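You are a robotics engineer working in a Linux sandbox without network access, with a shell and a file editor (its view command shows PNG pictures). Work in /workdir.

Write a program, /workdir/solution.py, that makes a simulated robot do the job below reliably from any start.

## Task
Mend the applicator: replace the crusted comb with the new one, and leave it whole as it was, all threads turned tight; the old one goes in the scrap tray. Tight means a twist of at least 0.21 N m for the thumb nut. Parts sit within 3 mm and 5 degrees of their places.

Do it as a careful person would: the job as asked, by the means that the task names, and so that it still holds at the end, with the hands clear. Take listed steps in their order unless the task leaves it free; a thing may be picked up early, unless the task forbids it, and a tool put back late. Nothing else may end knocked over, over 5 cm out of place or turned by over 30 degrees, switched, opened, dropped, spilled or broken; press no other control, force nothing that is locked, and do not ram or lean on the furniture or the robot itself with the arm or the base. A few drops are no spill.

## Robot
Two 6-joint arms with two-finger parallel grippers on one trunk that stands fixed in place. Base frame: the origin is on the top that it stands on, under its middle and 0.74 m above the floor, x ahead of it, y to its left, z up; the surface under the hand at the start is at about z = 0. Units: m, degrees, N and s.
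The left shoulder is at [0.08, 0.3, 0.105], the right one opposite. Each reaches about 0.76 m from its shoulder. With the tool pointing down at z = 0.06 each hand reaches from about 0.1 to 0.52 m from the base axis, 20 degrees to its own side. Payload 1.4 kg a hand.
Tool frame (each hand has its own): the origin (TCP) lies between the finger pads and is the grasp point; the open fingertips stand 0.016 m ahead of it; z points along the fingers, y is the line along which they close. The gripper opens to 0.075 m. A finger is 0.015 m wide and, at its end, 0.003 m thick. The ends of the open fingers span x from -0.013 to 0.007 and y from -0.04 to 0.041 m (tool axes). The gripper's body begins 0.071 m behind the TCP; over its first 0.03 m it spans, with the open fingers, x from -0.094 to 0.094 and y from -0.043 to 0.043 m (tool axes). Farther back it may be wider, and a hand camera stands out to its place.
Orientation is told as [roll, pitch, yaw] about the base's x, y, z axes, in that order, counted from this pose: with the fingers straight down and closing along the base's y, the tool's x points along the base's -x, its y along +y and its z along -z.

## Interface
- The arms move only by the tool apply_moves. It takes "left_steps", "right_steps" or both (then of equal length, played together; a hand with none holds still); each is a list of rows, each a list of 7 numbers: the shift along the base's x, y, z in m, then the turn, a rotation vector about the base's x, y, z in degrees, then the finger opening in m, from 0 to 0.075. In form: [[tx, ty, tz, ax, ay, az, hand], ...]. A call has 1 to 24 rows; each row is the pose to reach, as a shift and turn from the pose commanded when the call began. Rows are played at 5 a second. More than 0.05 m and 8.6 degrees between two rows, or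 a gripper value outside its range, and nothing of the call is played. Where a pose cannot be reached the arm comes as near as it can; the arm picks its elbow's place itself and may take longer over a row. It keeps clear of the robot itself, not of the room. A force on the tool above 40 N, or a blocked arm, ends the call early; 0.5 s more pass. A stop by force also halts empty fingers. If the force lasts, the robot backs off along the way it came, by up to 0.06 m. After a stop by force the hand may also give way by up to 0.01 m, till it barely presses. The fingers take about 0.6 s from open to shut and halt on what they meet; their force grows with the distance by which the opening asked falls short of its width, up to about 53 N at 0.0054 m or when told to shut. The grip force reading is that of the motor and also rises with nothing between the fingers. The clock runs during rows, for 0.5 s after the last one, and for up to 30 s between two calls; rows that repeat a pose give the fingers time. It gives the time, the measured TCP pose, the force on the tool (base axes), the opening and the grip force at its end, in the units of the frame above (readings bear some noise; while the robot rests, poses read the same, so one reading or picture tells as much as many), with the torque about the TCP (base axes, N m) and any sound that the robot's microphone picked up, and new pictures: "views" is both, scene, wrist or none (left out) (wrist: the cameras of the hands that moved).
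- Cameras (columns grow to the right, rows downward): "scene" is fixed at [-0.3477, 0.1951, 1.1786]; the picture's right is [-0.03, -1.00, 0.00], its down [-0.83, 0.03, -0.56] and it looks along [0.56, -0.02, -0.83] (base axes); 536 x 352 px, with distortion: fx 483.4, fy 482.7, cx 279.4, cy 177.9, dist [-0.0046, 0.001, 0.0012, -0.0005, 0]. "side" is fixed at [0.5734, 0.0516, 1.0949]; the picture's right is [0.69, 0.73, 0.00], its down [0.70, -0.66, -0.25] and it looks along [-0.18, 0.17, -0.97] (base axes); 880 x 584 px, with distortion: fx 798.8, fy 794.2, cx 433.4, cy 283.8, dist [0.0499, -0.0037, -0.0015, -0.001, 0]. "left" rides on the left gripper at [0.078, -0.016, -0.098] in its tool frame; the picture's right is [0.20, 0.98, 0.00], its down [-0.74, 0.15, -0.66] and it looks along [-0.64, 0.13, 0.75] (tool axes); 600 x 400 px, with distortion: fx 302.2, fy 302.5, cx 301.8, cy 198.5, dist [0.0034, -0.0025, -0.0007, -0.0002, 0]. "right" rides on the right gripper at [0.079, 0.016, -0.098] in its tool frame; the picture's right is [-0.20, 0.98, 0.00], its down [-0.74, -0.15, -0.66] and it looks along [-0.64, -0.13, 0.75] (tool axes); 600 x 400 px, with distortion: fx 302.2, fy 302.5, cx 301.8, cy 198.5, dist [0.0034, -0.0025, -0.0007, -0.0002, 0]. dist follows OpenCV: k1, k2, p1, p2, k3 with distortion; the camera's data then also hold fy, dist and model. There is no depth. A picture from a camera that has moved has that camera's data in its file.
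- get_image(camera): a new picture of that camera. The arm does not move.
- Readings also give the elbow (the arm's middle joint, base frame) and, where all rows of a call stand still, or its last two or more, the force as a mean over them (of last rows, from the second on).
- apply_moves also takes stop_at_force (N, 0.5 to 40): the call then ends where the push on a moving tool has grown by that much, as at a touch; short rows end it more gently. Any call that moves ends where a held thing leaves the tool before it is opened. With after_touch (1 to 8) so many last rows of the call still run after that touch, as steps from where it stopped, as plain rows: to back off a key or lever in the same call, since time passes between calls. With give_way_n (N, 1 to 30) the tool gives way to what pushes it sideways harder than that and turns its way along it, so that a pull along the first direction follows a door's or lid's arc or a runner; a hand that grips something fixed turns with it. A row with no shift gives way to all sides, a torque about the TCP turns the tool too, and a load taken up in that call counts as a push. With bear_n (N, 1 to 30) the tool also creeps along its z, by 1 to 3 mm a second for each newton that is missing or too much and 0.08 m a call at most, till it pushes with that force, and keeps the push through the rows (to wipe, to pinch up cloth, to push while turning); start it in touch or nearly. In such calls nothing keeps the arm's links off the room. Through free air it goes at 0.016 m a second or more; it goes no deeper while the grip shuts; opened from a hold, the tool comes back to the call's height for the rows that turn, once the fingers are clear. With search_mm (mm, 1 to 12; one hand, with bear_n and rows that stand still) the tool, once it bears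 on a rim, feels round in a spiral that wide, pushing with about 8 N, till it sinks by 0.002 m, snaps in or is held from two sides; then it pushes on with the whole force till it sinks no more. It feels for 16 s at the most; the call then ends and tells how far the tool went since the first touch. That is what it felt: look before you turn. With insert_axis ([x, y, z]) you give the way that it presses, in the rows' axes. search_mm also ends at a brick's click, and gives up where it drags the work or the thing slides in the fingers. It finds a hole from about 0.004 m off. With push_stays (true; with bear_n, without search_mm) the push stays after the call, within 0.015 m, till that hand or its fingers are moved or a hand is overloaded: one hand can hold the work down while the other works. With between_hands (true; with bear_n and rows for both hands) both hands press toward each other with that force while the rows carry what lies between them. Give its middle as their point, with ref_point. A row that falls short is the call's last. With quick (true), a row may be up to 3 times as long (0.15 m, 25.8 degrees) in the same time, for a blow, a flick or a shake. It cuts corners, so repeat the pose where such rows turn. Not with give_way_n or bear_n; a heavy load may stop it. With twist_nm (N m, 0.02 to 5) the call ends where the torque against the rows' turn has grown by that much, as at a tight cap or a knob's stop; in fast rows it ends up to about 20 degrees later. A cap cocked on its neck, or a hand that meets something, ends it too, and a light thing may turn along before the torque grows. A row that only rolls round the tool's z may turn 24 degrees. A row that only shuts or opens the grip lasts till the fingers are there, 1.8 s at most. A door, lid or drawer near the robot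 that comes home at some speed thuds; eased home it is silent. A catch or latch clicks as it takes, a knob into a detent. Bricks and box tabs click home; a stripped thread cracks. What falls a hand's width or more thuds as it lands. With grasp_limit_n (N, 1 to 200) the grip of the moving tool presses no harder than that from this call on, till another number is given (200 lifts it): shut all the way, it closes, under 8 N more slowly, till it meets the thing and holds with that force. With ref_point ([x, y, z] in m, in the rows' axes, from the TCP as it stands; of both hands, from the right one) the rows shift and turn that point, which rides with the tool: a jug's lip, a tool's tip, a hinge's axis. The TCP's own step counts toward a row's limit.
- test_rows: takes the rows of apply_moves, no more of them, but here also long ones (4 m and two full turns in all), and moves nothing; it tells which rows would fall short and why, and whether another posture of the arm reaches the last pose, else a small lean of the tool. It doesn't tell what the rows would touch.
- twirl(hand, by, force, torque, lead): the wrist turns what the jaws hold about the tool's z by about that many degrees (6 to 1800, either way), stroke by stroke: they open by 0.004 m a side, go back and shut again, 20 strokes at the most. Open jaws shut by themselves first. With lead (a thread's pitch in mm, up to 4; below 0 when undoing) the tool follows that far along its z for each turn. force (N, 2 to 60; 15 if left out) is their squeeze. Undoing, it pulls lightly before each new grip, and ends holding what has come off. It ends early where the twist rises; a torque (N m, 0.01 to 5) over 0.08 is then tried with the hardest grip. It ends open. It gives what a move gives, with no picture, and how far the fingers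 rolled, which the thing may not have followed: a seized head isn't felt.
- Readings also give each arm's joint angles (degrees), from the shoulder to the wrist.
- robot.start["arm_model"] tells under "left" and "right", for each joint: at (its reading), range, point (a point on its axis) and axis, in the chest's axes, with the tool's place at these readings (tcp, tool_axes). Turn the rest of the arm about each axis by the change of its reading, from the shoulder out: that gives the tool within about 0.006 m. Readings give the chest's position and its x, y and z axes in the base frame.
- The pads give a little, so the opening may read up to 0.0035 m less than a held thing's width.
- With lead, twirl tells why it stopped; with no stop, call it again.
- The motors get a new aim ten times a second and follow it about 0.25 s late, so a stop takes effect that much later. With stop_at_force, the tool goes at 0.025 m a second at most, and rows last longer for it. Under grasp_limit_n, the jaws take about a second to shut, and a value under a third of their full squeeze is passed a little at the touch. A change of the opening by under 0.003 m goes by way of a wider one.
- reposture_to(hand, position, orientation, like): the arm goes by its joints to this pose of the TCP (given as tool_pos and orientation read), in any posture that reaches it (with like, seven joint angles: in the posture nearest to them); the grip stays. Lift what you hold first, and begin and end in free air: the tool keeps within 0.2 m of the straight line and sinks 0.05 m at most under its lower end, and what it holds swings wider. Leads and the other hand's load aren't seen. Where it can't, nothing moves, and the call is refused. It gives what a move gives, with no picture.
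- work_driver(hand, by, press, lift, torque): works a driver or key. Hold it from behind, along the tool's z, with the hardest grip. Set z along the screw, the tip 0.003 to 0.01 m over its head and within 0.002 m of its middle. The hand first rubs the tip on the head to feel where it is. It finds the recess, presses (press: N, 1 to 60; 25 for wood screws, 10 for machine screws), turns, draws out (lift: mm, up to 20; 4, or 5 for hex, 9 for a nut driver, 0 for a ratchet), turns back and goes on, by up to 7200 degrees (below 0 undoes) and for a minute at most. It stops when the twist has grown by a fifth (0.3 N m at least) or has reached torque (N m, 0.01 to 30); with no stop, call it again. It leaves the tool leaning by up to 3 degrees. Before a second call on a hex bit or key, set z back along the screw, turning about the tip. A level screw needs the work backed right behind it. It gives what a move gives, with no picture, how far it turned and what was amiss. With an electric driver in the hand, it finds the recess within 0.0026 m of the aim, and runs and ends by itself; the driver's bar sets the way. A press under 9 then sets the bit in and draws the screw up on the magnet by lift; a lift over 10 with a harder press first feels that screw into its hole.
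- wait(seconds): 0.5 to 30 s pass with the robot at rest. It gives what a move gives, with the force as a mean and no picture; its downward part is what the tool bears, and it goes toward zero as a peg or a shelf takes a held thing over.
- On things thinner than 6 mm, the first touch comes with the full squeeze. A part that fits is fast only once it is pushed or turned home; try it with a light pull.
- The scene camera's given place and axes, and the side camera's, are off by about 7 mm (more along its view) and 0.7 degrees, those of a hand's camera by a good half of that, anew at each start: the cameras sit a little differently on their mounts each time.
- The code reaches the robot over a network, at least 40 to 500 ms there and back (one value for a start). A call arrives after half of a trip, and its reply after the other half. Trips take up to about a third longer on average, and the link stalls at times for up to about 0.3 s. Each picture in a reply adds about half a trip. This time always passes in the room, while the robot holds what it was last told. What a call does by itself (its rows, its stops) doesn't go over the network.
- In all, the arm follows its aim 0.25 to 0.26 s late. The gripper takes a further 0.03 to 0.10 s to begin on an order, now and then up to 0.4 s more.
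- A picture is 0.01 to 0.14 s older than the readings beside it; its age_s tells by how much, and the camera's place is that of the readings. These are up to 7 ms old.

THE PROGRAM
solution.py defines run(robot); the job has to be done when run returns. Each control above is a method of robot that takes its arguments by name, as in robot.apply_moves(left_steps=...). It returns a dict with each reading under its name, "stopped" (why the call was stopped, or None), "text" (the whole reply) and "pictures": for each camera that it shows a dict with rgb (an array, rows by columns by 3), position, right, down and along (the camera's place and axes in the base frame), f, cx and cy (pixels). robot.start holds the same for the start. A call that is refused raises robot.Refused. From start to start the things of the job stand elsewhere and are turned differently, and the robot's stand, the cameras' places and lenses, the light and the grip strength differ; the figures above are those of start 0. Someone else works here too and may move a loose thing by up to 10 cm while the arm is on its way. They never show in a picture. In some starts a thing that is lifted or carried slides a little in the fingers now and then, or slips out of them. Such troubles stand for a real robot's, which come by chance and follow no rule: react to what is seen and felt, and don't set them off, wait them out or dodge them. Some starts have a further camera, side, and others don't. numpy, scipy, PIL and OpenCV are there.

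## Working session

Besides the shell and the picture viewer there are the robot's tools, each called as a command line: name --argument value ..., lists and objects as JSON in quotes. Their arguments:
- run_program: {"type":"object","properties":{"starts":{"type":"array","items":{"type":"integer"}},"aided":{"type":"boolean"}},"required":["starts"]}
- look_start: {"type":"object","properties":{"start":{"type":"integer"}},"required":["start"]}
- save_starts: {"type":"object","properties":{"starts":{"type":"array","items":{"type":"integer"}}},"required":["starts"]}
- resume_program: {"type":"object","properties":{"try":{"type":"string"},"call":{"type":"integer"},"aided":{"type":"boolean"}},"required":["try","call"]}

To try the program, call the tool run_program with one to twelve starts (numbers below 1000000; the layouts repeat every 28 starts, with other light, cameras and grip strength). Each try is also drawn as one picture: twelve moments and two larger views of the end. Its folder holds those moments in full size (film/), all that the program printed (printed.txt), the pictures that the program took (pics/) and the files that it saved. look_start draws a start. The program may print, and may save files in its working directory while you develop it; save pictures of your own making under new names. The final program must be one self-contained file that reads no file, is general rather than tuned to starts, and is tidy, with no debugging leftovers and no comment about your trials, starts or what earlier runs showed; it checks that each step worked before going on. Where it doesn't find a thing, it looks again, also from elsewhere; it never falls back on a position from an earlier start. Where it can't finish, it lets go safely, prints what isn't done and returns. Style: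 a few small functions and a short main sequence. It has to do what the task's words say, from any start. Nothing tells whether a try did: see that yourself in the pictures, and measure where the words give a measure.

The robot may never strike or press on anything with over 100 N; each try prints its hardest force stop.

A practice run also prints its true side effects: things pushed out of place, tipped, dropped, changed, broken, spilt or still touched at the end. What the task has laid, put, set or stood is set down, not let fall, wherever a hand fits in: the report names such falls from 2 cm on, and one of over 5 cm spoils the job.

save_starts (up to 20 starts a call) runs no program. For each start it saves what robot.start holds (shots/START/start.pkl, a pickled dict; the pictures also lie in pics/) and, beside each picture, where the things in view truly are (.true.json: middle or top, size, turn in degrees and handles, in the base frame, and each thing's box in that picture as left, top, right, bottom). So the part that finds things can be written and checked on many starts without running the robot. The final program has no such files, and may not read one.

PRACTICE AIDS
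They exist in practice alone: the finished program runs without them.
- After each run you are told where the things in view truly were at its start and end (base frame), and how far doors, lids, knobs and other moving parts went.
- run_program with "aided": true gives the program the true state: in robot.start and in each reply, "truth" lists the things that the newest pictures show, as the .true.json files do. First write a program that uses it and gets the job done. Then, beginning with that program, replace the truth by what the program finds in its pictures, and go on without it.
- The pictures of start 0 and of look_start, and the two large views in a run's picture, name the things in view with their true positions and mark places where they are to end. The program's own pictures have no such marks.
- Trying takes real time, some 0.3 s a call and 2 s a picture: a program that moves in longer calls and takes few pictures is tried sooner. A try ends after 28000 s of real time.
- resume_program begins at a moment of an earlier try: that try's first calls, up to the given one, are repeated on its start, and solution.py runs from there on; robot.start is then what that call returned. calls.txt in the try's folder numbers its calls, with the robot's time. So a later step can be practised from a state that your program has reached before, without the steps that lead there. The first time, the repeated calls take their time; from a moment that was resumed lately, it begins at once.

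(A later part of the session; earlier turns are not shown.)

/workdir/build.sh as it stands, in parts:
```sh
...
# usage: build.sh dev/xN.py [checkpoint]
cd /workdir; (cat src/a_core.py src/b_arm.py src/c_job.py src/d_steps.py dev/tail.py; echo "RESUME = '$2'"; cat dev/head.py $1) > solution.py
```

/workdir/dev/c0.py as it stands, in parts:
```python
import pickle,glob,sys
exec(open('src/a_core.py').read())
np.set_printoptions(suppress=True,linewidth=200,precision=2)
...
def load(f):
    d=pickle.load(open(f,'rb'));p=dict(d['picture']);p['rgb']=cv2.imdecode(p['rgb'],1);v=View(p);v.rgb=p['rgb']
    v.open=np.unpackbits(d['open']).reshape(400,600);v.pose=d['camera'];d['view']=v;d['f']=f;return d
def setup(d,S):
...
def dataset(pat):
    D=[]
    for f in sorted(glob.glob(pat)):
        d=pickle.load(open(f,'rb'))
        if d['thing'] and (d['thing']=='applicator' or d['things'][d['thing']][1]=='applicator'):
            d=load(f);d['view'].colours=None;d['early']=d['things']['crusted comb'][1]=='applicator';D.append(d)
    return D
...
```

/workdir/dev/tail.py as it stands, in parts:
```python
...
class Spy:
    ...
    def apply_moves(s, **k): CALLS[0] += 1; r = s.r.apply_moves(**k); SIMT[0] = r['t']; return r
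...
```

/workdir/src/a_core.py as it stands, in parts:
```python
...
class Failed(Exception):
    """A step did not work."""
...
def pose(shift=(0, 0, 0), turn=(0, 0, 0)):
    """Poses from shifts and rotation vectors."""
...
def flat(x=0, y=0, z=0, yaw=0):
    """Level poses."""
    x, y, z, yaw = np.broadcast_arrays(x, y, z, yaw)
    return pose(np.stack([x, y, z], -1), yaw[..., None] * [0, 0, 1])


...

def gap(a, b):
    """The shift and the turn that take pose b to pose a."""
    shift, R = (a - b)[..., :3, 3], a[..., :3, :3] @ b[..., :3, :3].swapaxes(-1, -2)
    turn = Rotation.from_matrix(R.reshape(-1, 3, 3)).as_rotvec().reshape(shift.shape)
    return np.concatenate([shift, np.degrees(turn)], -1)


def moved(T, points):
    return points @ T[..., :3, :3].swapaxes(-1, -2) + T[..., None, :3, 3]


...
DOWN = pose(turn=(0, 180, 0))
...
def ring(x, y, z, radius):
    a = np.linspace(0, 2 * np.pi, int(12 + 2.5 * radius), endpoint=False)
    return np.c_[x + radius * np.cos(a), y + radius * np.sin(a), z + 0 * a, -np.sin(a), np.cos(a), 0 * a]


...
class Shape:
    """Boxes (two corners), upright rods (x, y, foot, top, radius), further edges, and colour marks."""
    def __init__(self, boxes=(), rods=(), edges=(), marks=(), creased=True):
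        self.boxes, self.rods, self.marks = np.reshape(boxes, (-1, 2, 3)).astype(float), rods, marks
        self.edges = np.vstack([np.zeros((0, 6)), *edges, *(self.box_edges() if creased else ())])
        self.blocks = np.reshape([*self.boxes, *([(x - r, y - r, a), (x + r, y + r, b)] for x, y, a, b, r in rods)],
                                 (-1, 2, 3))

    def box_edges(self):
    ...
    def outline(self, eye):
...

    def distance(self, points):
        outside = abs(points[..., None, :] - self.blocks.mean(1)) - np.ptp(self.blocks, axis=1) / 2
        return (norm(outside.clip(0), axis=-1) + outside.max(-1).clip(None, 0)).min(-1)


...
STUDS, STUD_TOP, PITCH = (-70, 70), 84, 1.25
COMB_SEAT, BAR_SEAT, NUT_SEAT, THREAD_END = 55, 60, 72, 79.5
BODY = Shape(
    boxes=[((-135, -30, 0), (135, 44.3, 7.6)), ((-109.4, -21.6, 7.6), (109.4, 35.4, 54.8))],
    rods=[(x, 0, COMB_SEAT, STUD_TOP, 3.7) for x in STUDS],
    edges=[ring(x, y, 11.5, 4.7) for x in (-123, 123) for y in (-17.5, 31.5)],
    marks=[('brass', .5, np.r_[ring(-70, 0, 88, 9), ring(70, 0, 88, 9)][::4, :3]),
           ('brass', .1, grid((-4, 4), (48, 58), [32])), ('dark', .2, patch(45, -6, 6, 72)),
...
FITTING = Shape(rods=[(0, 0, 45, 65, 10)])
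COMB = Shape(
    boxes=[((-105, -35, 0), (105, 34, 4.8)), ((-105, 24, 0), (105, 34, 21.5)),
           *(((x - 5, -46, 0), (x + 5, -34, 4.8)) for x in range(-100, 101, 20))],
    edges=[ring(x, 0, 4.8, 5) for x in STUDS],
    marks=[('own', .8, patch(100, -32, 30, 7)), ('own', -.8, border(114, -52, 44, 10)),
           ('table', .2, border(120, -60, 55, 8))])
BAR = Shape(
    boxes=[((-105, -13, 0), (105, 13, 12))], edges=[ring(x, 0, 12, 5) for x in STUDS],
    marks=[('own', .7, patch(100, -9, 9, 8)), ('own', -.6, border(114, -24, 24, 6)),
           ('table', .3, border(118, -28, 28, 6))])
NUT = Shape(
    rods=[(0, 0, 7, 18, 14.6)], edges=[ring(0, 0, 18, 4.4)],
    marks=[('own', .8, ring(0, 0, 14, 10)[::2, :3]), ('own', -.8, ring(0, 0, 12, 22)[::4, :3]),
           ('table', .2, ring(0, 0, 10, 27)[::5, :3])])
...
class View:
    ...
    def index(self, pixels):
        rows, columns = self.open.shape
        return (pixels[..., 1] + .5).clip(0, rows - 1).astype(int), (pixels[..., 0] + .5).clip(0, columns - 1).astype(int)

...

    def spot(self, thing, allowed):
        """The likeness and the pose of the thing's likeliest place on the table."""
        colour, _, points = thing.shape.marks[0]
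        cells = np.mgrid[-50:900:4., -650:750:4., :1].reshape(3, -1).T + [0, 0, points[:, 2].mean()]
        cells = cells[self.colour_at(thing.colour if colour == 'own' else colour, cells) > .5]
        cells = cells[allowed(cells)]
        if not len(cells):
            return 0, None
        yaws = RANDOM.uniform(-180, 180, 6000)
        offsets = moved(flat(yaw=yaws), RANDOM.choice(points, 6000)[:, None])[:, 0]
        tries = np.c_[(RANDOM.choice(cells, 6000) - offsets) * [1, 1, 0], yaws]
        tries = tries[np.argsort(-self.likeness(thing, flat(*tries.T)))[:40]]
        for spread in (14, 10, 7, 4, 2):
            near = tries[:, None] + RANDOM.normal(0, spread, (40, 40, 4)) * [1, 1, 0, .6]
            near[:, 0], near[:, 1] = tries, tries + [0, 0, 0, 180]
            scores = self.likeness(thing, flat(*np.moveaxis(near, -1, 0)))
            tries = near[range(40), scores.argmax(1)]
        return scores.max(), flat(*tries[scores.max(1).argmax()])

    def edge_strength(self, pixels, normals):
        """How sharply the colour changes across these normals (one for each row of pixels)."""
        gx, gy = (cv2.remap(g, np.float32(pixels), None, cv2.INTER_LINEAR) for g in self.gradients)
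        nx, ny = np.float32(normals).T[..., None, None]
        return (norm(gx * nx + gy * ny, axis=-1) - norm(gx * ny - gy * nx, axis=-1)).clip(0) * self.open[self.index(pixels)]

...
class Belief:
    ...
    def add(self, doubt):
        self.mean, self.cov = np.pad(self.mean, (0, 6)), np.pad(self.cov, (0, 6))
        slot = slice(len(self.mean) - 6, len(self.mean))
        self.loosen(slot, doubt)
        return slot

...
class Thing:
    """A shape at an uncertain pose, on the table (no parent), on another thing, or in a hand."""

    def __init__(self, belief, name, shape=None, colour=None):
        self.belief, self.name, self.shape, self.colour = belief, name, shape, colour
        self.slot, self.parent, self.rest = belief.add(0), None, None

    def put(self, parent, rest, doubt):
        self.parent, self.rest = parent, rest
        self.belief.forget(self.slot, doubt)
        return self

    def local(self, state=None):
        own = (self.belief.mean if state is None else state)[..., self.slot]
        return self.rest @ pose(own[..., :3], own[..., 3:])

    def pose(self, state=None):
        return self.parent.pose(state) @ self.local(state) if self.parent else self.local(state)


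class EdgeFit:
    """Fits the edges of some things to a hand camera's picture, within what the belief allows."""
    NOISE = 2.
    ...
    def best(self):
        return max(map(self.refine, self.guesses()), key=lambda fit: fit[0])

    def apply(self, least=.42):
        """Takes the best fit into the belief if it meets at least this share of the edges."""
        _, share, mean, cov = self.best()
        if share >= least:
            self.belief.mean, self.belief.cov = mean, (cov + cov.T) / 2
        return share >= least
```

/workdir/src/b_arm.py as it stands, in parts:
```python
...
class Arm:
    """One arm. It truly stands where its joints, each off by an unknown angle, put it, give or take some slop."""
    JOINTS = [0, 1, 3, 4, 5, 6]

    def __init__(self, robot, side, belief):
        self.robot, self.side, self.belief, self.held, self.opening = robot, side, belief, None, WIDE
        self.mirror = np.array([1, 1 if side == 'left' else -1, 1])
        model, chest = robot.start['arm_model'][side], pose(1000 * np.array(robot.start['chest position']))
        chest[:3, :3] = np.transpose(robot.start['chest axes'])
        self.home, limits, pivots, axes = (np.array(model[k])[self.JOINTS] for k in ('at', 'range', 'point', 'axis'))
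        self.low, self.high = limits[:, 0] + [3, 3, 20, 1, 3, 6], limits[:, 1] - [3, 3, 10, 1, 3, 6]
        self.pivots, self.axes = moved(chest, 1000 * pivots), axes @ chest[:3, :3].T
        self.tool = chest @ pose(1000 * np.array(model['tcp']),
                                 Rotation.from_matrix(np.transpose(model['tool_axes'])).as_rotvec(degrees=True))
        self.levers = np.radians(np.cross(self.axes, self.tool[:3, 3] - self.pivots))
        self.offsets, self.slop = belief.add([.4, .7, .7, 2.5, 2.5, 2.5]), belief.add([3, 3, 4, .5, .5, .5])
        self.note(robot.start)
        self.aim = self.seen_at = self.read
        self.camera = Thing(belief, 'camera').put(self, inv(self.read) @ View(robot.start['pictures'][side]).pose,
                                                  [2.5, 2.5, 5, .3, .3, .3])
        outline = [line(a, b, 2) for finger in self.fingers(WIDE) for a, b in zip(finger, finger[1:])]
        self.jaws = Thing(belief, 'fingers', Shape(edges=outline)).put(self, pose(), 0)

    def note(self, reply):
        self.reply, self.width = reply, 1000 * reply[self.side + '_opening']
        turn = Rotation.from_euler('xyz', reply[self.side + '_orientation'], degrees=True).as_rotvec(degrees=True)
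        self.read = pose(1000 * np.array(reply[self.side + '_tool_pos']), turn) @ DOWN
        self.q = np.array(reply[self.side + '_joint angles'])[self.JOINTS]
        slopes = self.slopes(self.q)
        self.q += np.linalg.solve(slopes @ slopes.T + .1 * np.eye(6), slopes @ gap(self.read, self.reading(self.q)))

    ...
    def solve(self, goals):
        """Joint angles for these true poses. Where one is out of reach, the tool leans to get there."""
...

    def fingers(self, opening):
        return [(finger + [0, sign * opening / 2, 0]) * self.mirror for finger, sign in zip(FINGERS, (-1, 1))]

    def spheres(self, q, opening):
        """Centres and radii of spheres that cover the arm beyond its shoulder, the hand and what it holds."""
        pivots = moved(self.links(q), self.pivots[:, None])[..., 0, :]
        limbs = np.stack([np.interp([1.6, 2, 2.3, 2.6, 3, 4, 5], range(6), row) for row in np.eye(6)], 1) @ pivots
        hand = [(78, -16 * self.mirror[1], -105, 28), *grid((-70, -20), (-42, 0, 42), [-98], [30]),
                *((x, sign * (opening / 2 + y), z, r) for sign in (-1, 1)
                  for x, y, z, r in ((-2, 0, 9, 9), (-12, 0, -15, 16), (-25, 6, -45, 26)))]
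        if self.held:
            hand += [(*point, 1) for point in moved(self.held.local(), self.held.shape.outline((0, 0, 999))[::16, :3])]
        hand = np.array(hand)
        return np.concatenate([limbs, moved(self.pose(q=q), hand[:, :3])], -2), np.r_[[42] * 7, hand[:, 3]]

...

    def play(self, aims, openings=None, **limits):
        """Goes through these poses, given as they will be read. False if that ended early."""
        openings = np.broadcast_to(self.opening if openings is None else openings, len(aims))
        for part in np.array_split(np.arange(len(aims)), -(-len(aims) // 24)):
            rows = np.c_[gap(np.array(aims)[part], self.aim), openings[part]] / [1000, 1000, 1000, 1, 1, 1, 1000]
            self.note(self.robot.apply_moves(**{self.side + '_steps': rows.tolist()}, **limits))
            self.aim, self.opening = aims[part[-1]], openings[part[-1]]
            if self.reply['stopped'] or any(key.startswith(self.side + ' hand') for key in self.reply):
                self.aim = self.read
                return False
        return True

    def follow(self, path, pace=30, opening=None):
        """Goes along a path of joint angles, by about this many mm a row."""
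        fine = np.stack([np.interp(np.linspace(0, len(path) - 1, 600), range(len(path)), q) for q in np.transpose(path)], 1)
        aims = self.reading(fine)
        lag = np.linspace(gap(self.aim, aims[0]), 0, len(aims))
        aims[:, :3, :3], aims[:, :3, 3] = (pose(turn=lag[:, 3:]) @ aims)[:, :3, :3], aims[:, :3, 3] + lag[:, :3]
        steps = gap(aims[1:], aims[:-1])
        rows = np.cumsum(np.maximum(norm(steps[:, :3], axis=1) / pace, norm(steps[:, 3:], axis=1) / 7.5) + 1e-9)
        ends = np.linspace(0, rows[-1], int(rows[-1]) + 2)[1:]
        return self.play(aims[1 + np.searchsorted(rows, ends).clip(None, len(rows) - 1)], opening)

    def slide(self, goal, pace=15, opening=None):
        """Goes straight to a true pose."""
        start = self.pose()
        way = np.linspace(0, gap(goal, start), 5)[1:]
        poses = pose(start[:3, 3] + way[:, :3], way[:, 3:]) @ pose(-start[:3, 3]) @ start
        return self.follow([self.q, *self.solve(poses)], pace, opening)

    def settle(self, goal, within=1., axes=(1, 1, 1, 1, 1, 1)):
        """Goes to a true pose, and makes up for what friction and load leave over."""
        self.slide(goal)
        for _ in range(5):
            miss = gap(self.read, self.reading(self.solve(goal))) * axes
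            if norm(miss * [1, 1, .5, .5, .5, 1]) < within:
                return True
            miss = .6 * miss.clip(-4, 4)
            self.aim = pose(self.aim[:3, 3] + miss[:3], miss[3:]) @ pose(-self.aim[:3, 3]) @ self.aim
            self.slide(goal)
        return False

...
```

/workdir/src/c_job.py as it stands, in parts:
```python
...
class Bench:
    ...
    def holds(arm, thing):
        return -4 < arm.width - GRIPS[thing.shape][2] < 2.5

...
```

View /workdir/tmp/m.png

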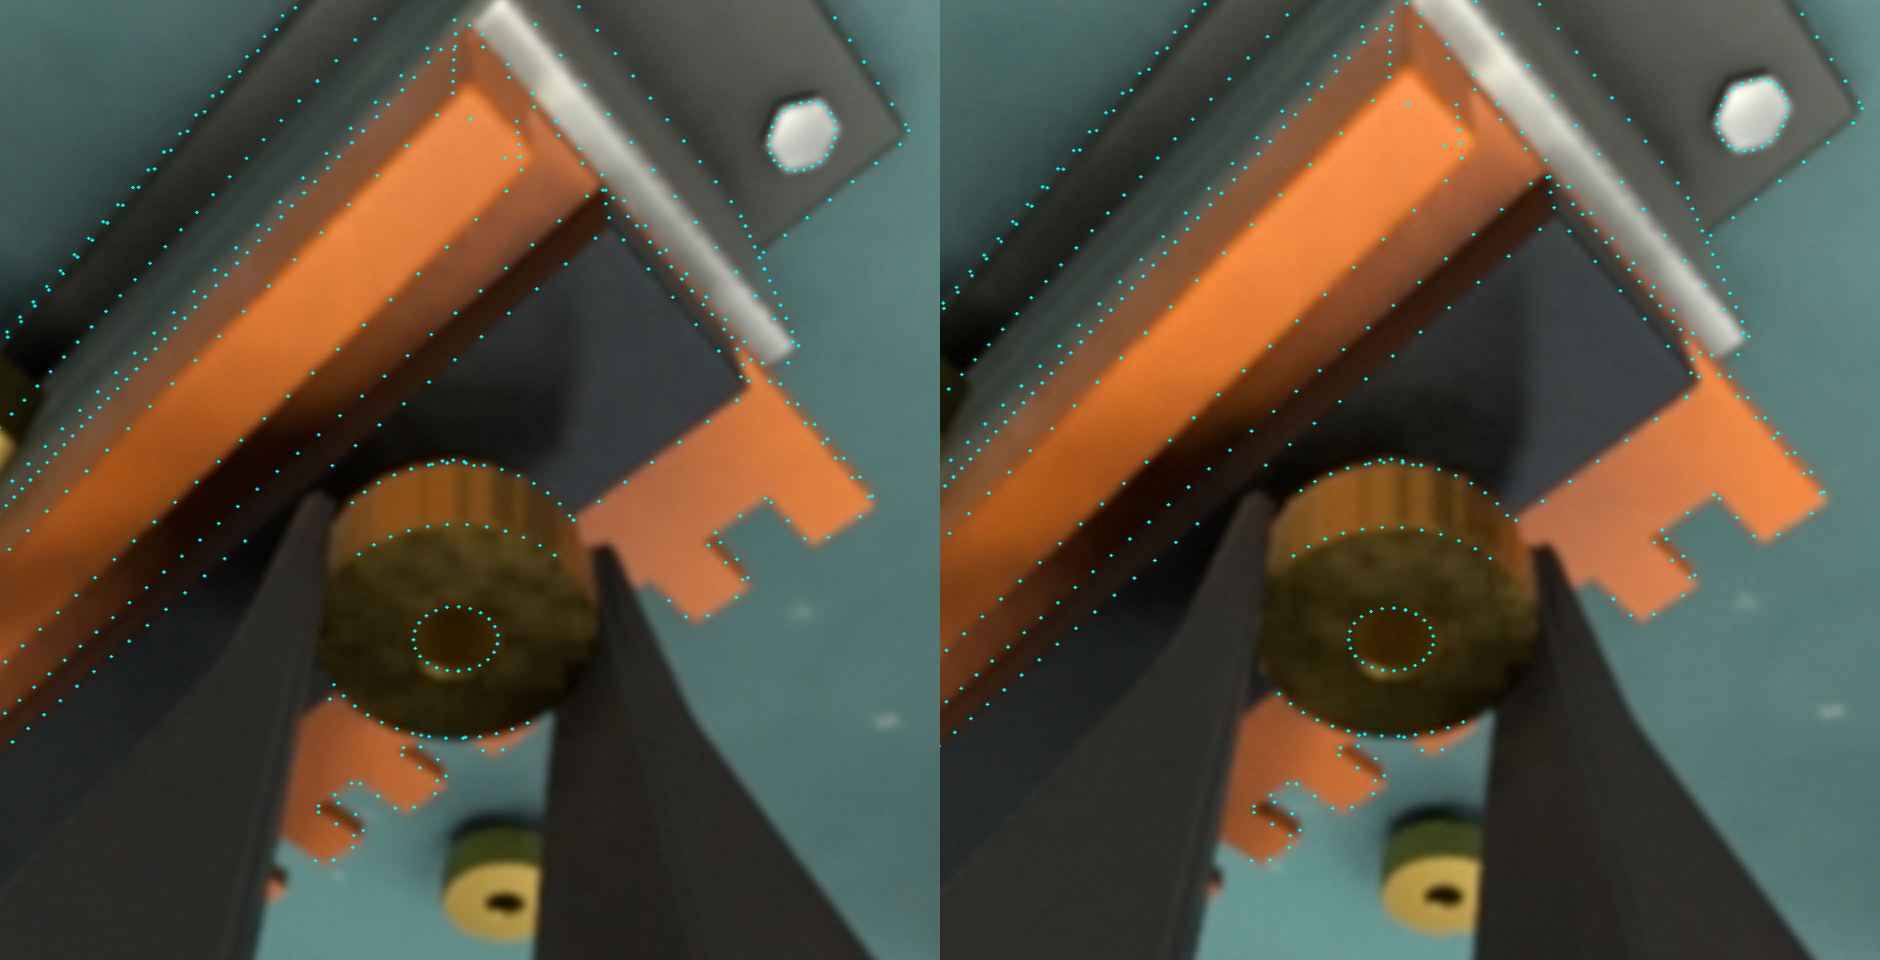

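```bash
cd /workdir && cp -r src src_v1 && python - <<'E'
import re
def sub(path, pairs):
    s=open(path).read()
    for a,b in pairs:
        assert s.count(a)==1,(path,a,s.count(a))
        s=s.replace(a,b)
    open(path,'w').write(s)
s=open('src/a_core.py').read()
i=s.index("    def spot(self, thing, allowed):");j=s.index("    def edge_strength")
open('src/a_core.py','w').write(s[:i]+s[j:])
sub('src/a_core.py',[
("""def gap(a, b):""","""def tilt_of(T):
    return np.degrees(np.arccos(T[..., 2, 2].clip(-1, 1)))


def gap(a, b):"""),
("""def moved(T, points):""","""def nudged(T, by):
    \"\"\"Poses shifted, and turned about their own origin: the reverse of gap.\"\"\"
    return pose(T[..., :3, 3] + by[..., :3], by[..., 3:]) @ pose(-T[..., :3, 3]) @ T


def moved(T, points):"""),
("""                                 (-1, 2, 3))

    def box_edges""","""                                 (-1, 2, 3))
        self.points = self.outline((0, 0, 999))[:, :3]
        self.middle = (self.points.min(0) + self.points.max(0)) / 2

    def box_edges"""),
("""    def distance(self, points):""","""    def grounded(self, poses):
        \"\"\"These poses, raised or lowered till the shape just touches the table.\"\"\"
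        return flat(z=-moved(poses, self.points)[..., 2].min(-1)) @ poses

    def distance(self, points):"""),
("""COMB_SEAT, BAR_SEAT, NUT_SEAT, THREAD_END = 55, 60, 72, 79.5""","""COMB_SEAT, BAR_SEAT, NUT_SEAT, THREAD_END = 55, 60, 72, 79"""),
("""((-109.4, -21.6, 7.6), (109.4, 35.4, 54.8))],
    rods=[(x, 0, COMB_SEAT, STUD_TOP, 3.7) for x in STUDS],
    edges=[ring(x, y, 11.5, 4.7) for x in (-123, 123) for y in (-17.5, 31.5)],""",
"""((-109.6, -22, 7.6), (109.6, 35.7, 54.8))],
    rods=[(x, 0, COMB_SEAT, STUD_TOP - .8, 3.75) for x in STUDS],
    edges=[ring(x, y, 11.7, 4.8) for x in (-123, 123) for y in (-17.5, 31.6)] + [ring(x, 0, STUD_TOP, 3) for x in STUDS],"""),
("""boxes=[((-105, -35, 0), (105, 34, 4.8)), ((-105, 24, 0), (105, 34, 21.5)),""","""boxes=[((-105, -34.8, 0), (105, 33.7, 4.8)), ((-103, 24, 0), (103, 33.7, 22)),"""),
("""boxes=[((-105, -13, 0), (105, 13, 12))], edges=[ring(x, 0, 12, 5) for x in STUDS],""","""boxes=[((-104.7, -12.85, 0), (104.7, 12.85, 11.85))], edges=[ring(x, 0, 11.85, 5) for x in STUDS],"""),
("""rods=[(0, 0, 7, 18, 14.6)], edges=[ring(0, 0, 18, 4.4)],""","""rods=[(0, 0, 6.9, 17.8, 14.45), (0, 0, 0, 6.9, 8)], edges=[ring(0, 0, z, 4.4) for z in (0, 17.8)],"""),
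("""        self.slot, self.parent, self.rest = belief.add(0), None, None
""","""        self.slot, self.parent, self.rest, self.seat = belief.add(0), None, None, seat
"""),
("""shape=None, colour=None):""","""shape=None, colour=None, seat=None):"""),
("""if self.parent else self.local(state)
""","""if self.parent else self.local(state)

    def middle(self):
        return moved(self.pose(), self.shape.middle[None])[0]
"""),
])
sub('src/b_arm.py',[
("""        self.jaws = Thing(belief, 'fingers', Shape(edges=outline)).put(self, pose(), 0)
""","""        self.jaws = Thing(belief, 'fingers', Shape(edges=outline)).put(self, pose(), 0)
        self.parked = self.raised(40, 230, -40)
"""),
("""    def fingers(self, opening):""","""    def raised(self, bearing, reach, yaw):
        \"\"\"Joint angles that hold the hand high over the table; the angles count outward.\"\"\"
        bearing, yaw = bearing * self.mirror[1], yaw * self.mirror[1]
        return self.solve(flat(*self.pivots[0, :2], yaw=bearing) @ flat(reach, 0, 230, yaw - bearing) @ DOWN)

    def fingers(self, opening):"""),
("""    def spheres(self, q, opening):
        \"\"\"Centres and radii of spheres that cover the arm beyond its shoulder, the hand and what it holds.\"\"\"""",
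"""    def spheres(self, q, opening, load=None):
        \"\"\"Centres and radii of spheres that cover the arm beyond its shoulder, the hand and its load.\"\"\""""),
("""                *((x, sign * (opening / 2 + y), z, r) for sign in (-1, 1)
                  for x, y, z, r in ((-2, 0, 9, 9), (-12, 0, -15, 16), (-25, 6, -45, 26)))]
        if self.held:
            hand += [(*point, 1) for point in moved(self.held.local(), self.held.shape.outline((0, 0, 999))[::16, :3])]
""","""                *((x, sign * (opening / 2 + y), z, r) for sign in (-1, 1) for x, y, z, r in self.FINGER_SPHERES)]
        if load:
            hand += [(*point, 1) for point in moved(load.local(), load.shape.points[::16])]
"""),
("""    JOINTS = [0, 1, 3, 4, 5, 6]
""","""    JOINTS = [0, 1, 3, 4, 5, 6]
    FINGER_SPHERES = ((3, 1.5, 13.5, 2.5), (-6, 1.5, 12.5, 2.5), (2, 2.5, 4, 4), (-13, 2.5, 3, 4), (0, 3, -11, 6),
                      (-12, 3, -12, 6), (-24, 3, -12, 6), (-25, 6, -48, 26))
"""),
("""        \"\"\"Goes through these poses, given as they will be read. False if that ended early.\"\"\"""",
"""        \"\"\"Goes through these poses, given as they will be read.\"\"\""""),
("""    def play(self, aims, openings=None, **limits):""","""    def play(self, aims, openings=None):"""),
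("""            self.note(self.robot.apply_moves(**{self.side + '_steps': rows.tolist()}, **limits))
""","""            try:
                self.note(self.robot.apply_moves(**{self.side + '_steps': rows.tolist()}))
            except self.robot.Refused as refusal:
                raise Failed(f'a move was refused: {refusal}')
"""),
("""                self.aim = self.read
                return False
        return True
""","""                self.aim = self.read
                raise Failed(self.reply['stopped'] or 'the arm fell short')
"""),
("600), range(len(path))","2000), range(len(path))"),
("""        lag = np.linspace(gap(self.aim, aims[0]), 0, len(aims))
        aims[:, :3, :3], aims[:, :3, 3] = (pose(turn=lag[:, 3:]) @ aims)[:, :3, :3], aims[:, :3, 3] + lag[:, :3]
""","""        aims = nudged(aims, np.linspace(gap(self.aim, aims[0]), 0, len(aims)))
"""),
("        return self.play(aims[1 +","        self.play(aims[1 +"),
("""        start = self.pose()
        way = np.linspace(0, gap(goal, start), 5)[1:]
        poses = pose(start[:3, 3] + way[:, :3], way[:, 3:]) @ pose(-start[:3, 3]) @ start
        return self.follow([self.q, *self.solve(poses)], pace, opening)
""","""        way = np.linspace(0, gap(goal, self.pose()), 5)[1:]
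        self.follow([self.q, *self.solve(nudged(self.pose(), way))], pace, opening)

    def rise(self, height, pace=15):
        self.slide(flat(z=height) @ self.pose(), pace)

    def allow_for(self, miss):
        \"\"\"From now on, leads every aim by most of what the arm has just missed one by.\"\"\"
        self.aim = nudged(self.aim, .6 * miss.clip(-4, 4))
"""),
("""    def settle(self, goal, within=1., axes=(1, 1, 1, 1, 1, 1)):""","""    def settle(self, goal, within=1.5):"""),
("""self.solve(goal))) * axes""","""self.solve(goal)))"""),
("""                return True
            miss = .6 * miss.clip(-4, 4)
            self.aim = pose(self.aim[:3, 3] + miss[:3], miss[3:]) @ pose(-self.aim[:3, 3]) @ self.aim
            self.slide(goal)
        return False
""","""                return
            self.allow_for(miss)
            self.slide(goal)
"""),
])
E
grep -h "left hand" runs/01[235]_start*/log.txt | grep -v "stopped in row" | sed -E 's/ +/ /g' | cut -c1-460 | head -5; grep -c "{'left hand" runs/01[235]_start*/log.txt
```

```text
runs/012_start0/log.txt:0
runs/012_start18/log.txt:0
runs/012_start22/log.txt:0
runs/012_start9/log.txt:0
runs/013_start0/log.txt:0
runs/013_start18/log.txt:0
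runs/013_start22/log.txt:0
runs/013_start9/log.txt:0
runs/015_start1/log.txt:0
runs/015_start11/log.txt:0
runs/015_start12/log.txt:0
runs/015_start13/log.txt:0
runs/015_start6/log.txt:0
runs/015_start7/log.txt:0
```

```bash
cd /workdir && cat > dev/c2.py <<'E'
__name__='x';exec(open('dev/c0.py').read())
S={'applicator':BODY,'crusted comb':COMB,'new comb':COMB,'clamp bar':BAR,'first nut':NUT,'second nut':NUT,'fitting':FITTING}
import copy
for pat in sys.argv[1:]:
  out=[]
  for d in dataset(pat):
    if not d['held'] or 'nut' not in d['held']:continue
    B,cam,T=setup(d,S);h=T[d['held']];v=d['view']
    EdgeFit(v,cam,[t for t in T.values() if t is not h],list(T.values())).apply()
    u=min([u for u in d['truth'] if u['name'][-3:]=='nut'],key=lambda u:norm(np.array(u['centre'])*1000-h.pose()[:3,3]));z=1000*u['centre'][2]-9
    row=[]
    for r in (14.45,14.7):
      h.shape=Shape(rods=[(0,0,6.9,17.8,r),(0,0,0,6.9,8)],edges=[ring(0,0,17.8,4.4)])
      for un in (0,1):
        w=copy.copy(v)
        if un:w.open=np.ones_like(v.open)
        m,share,state,cov=EdgeFit(w,cam,[h],[h]).best();L=inv(T['applicator'].pose(state))@h.pose(state);row+=[L[2,3]-z]
    out.append(row)
  out=np.array(out);print(pat);print(out.T.round(1))
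E
python dev/c2.py 'runs/015_start1/data*.pkl' 'runs/014_start18/data*.pkl'
```

```text
runs/015_start1/data*.pkl
[[-2.2 -2.2 -1.5 -1.4 -1.6 -1.8 -1.1 -1.5 -0.7 -1.1 -0.7 -0.6 -2.4 -0.2  0.7  0.8  0.9  1. ]
 [-1.9 -2.  -1.5 -1.4 -1.6 -1.8 -1.1 -1.6 -0.7 -1.1 -0.6 -0.6 -2.   0.2  0.6  0.8  1.1  1.2]
 [-3.2 -3.1 -2.2 -2.1 -2.5 -2.6 -2.  -2.3 -1.5 -1.8 -1.5 -1.4 -3.5 -1.1 -0.5 -0.2 -0.2 -0.1]
 [-3.  -3.1 -2.4 -2.3 -1.9 -2.8 -1.9 -2.5 -1.2 -1.9 -1.5 -1.6 -3.2 -1.  -0.6 -0.3 -0.   0.1]]
runs/014_start18/data*.pkl
[[-3.  -3.  -2.1 -0.4 -1.5 -1.9 -1.2 -2.  -1.8 -2.  -2.1 -2.2 -1.4 -2.2 -1.6]
 [-2.9 -3.3 -2.6 -1.  -1.7 -2.5 -0.9 -2.3 -2.  -2.1 -2.3 -2.7 -1.7 -2.5 -1.9]
 [-4.1 -3.5 -2.9 -1.2 -2.4 -2.7 -1.7 -3.  -2.6 -2.8 -3.  -3.  -2.2 -3.1 -2.4]
 [-4.1 -4.1 -3.3 -1.8 -2.5 -3.4 -1.7 -3.  -2.8 -2.8 -3.  -3.7 -2.6 -3.2 -2.8]]
```

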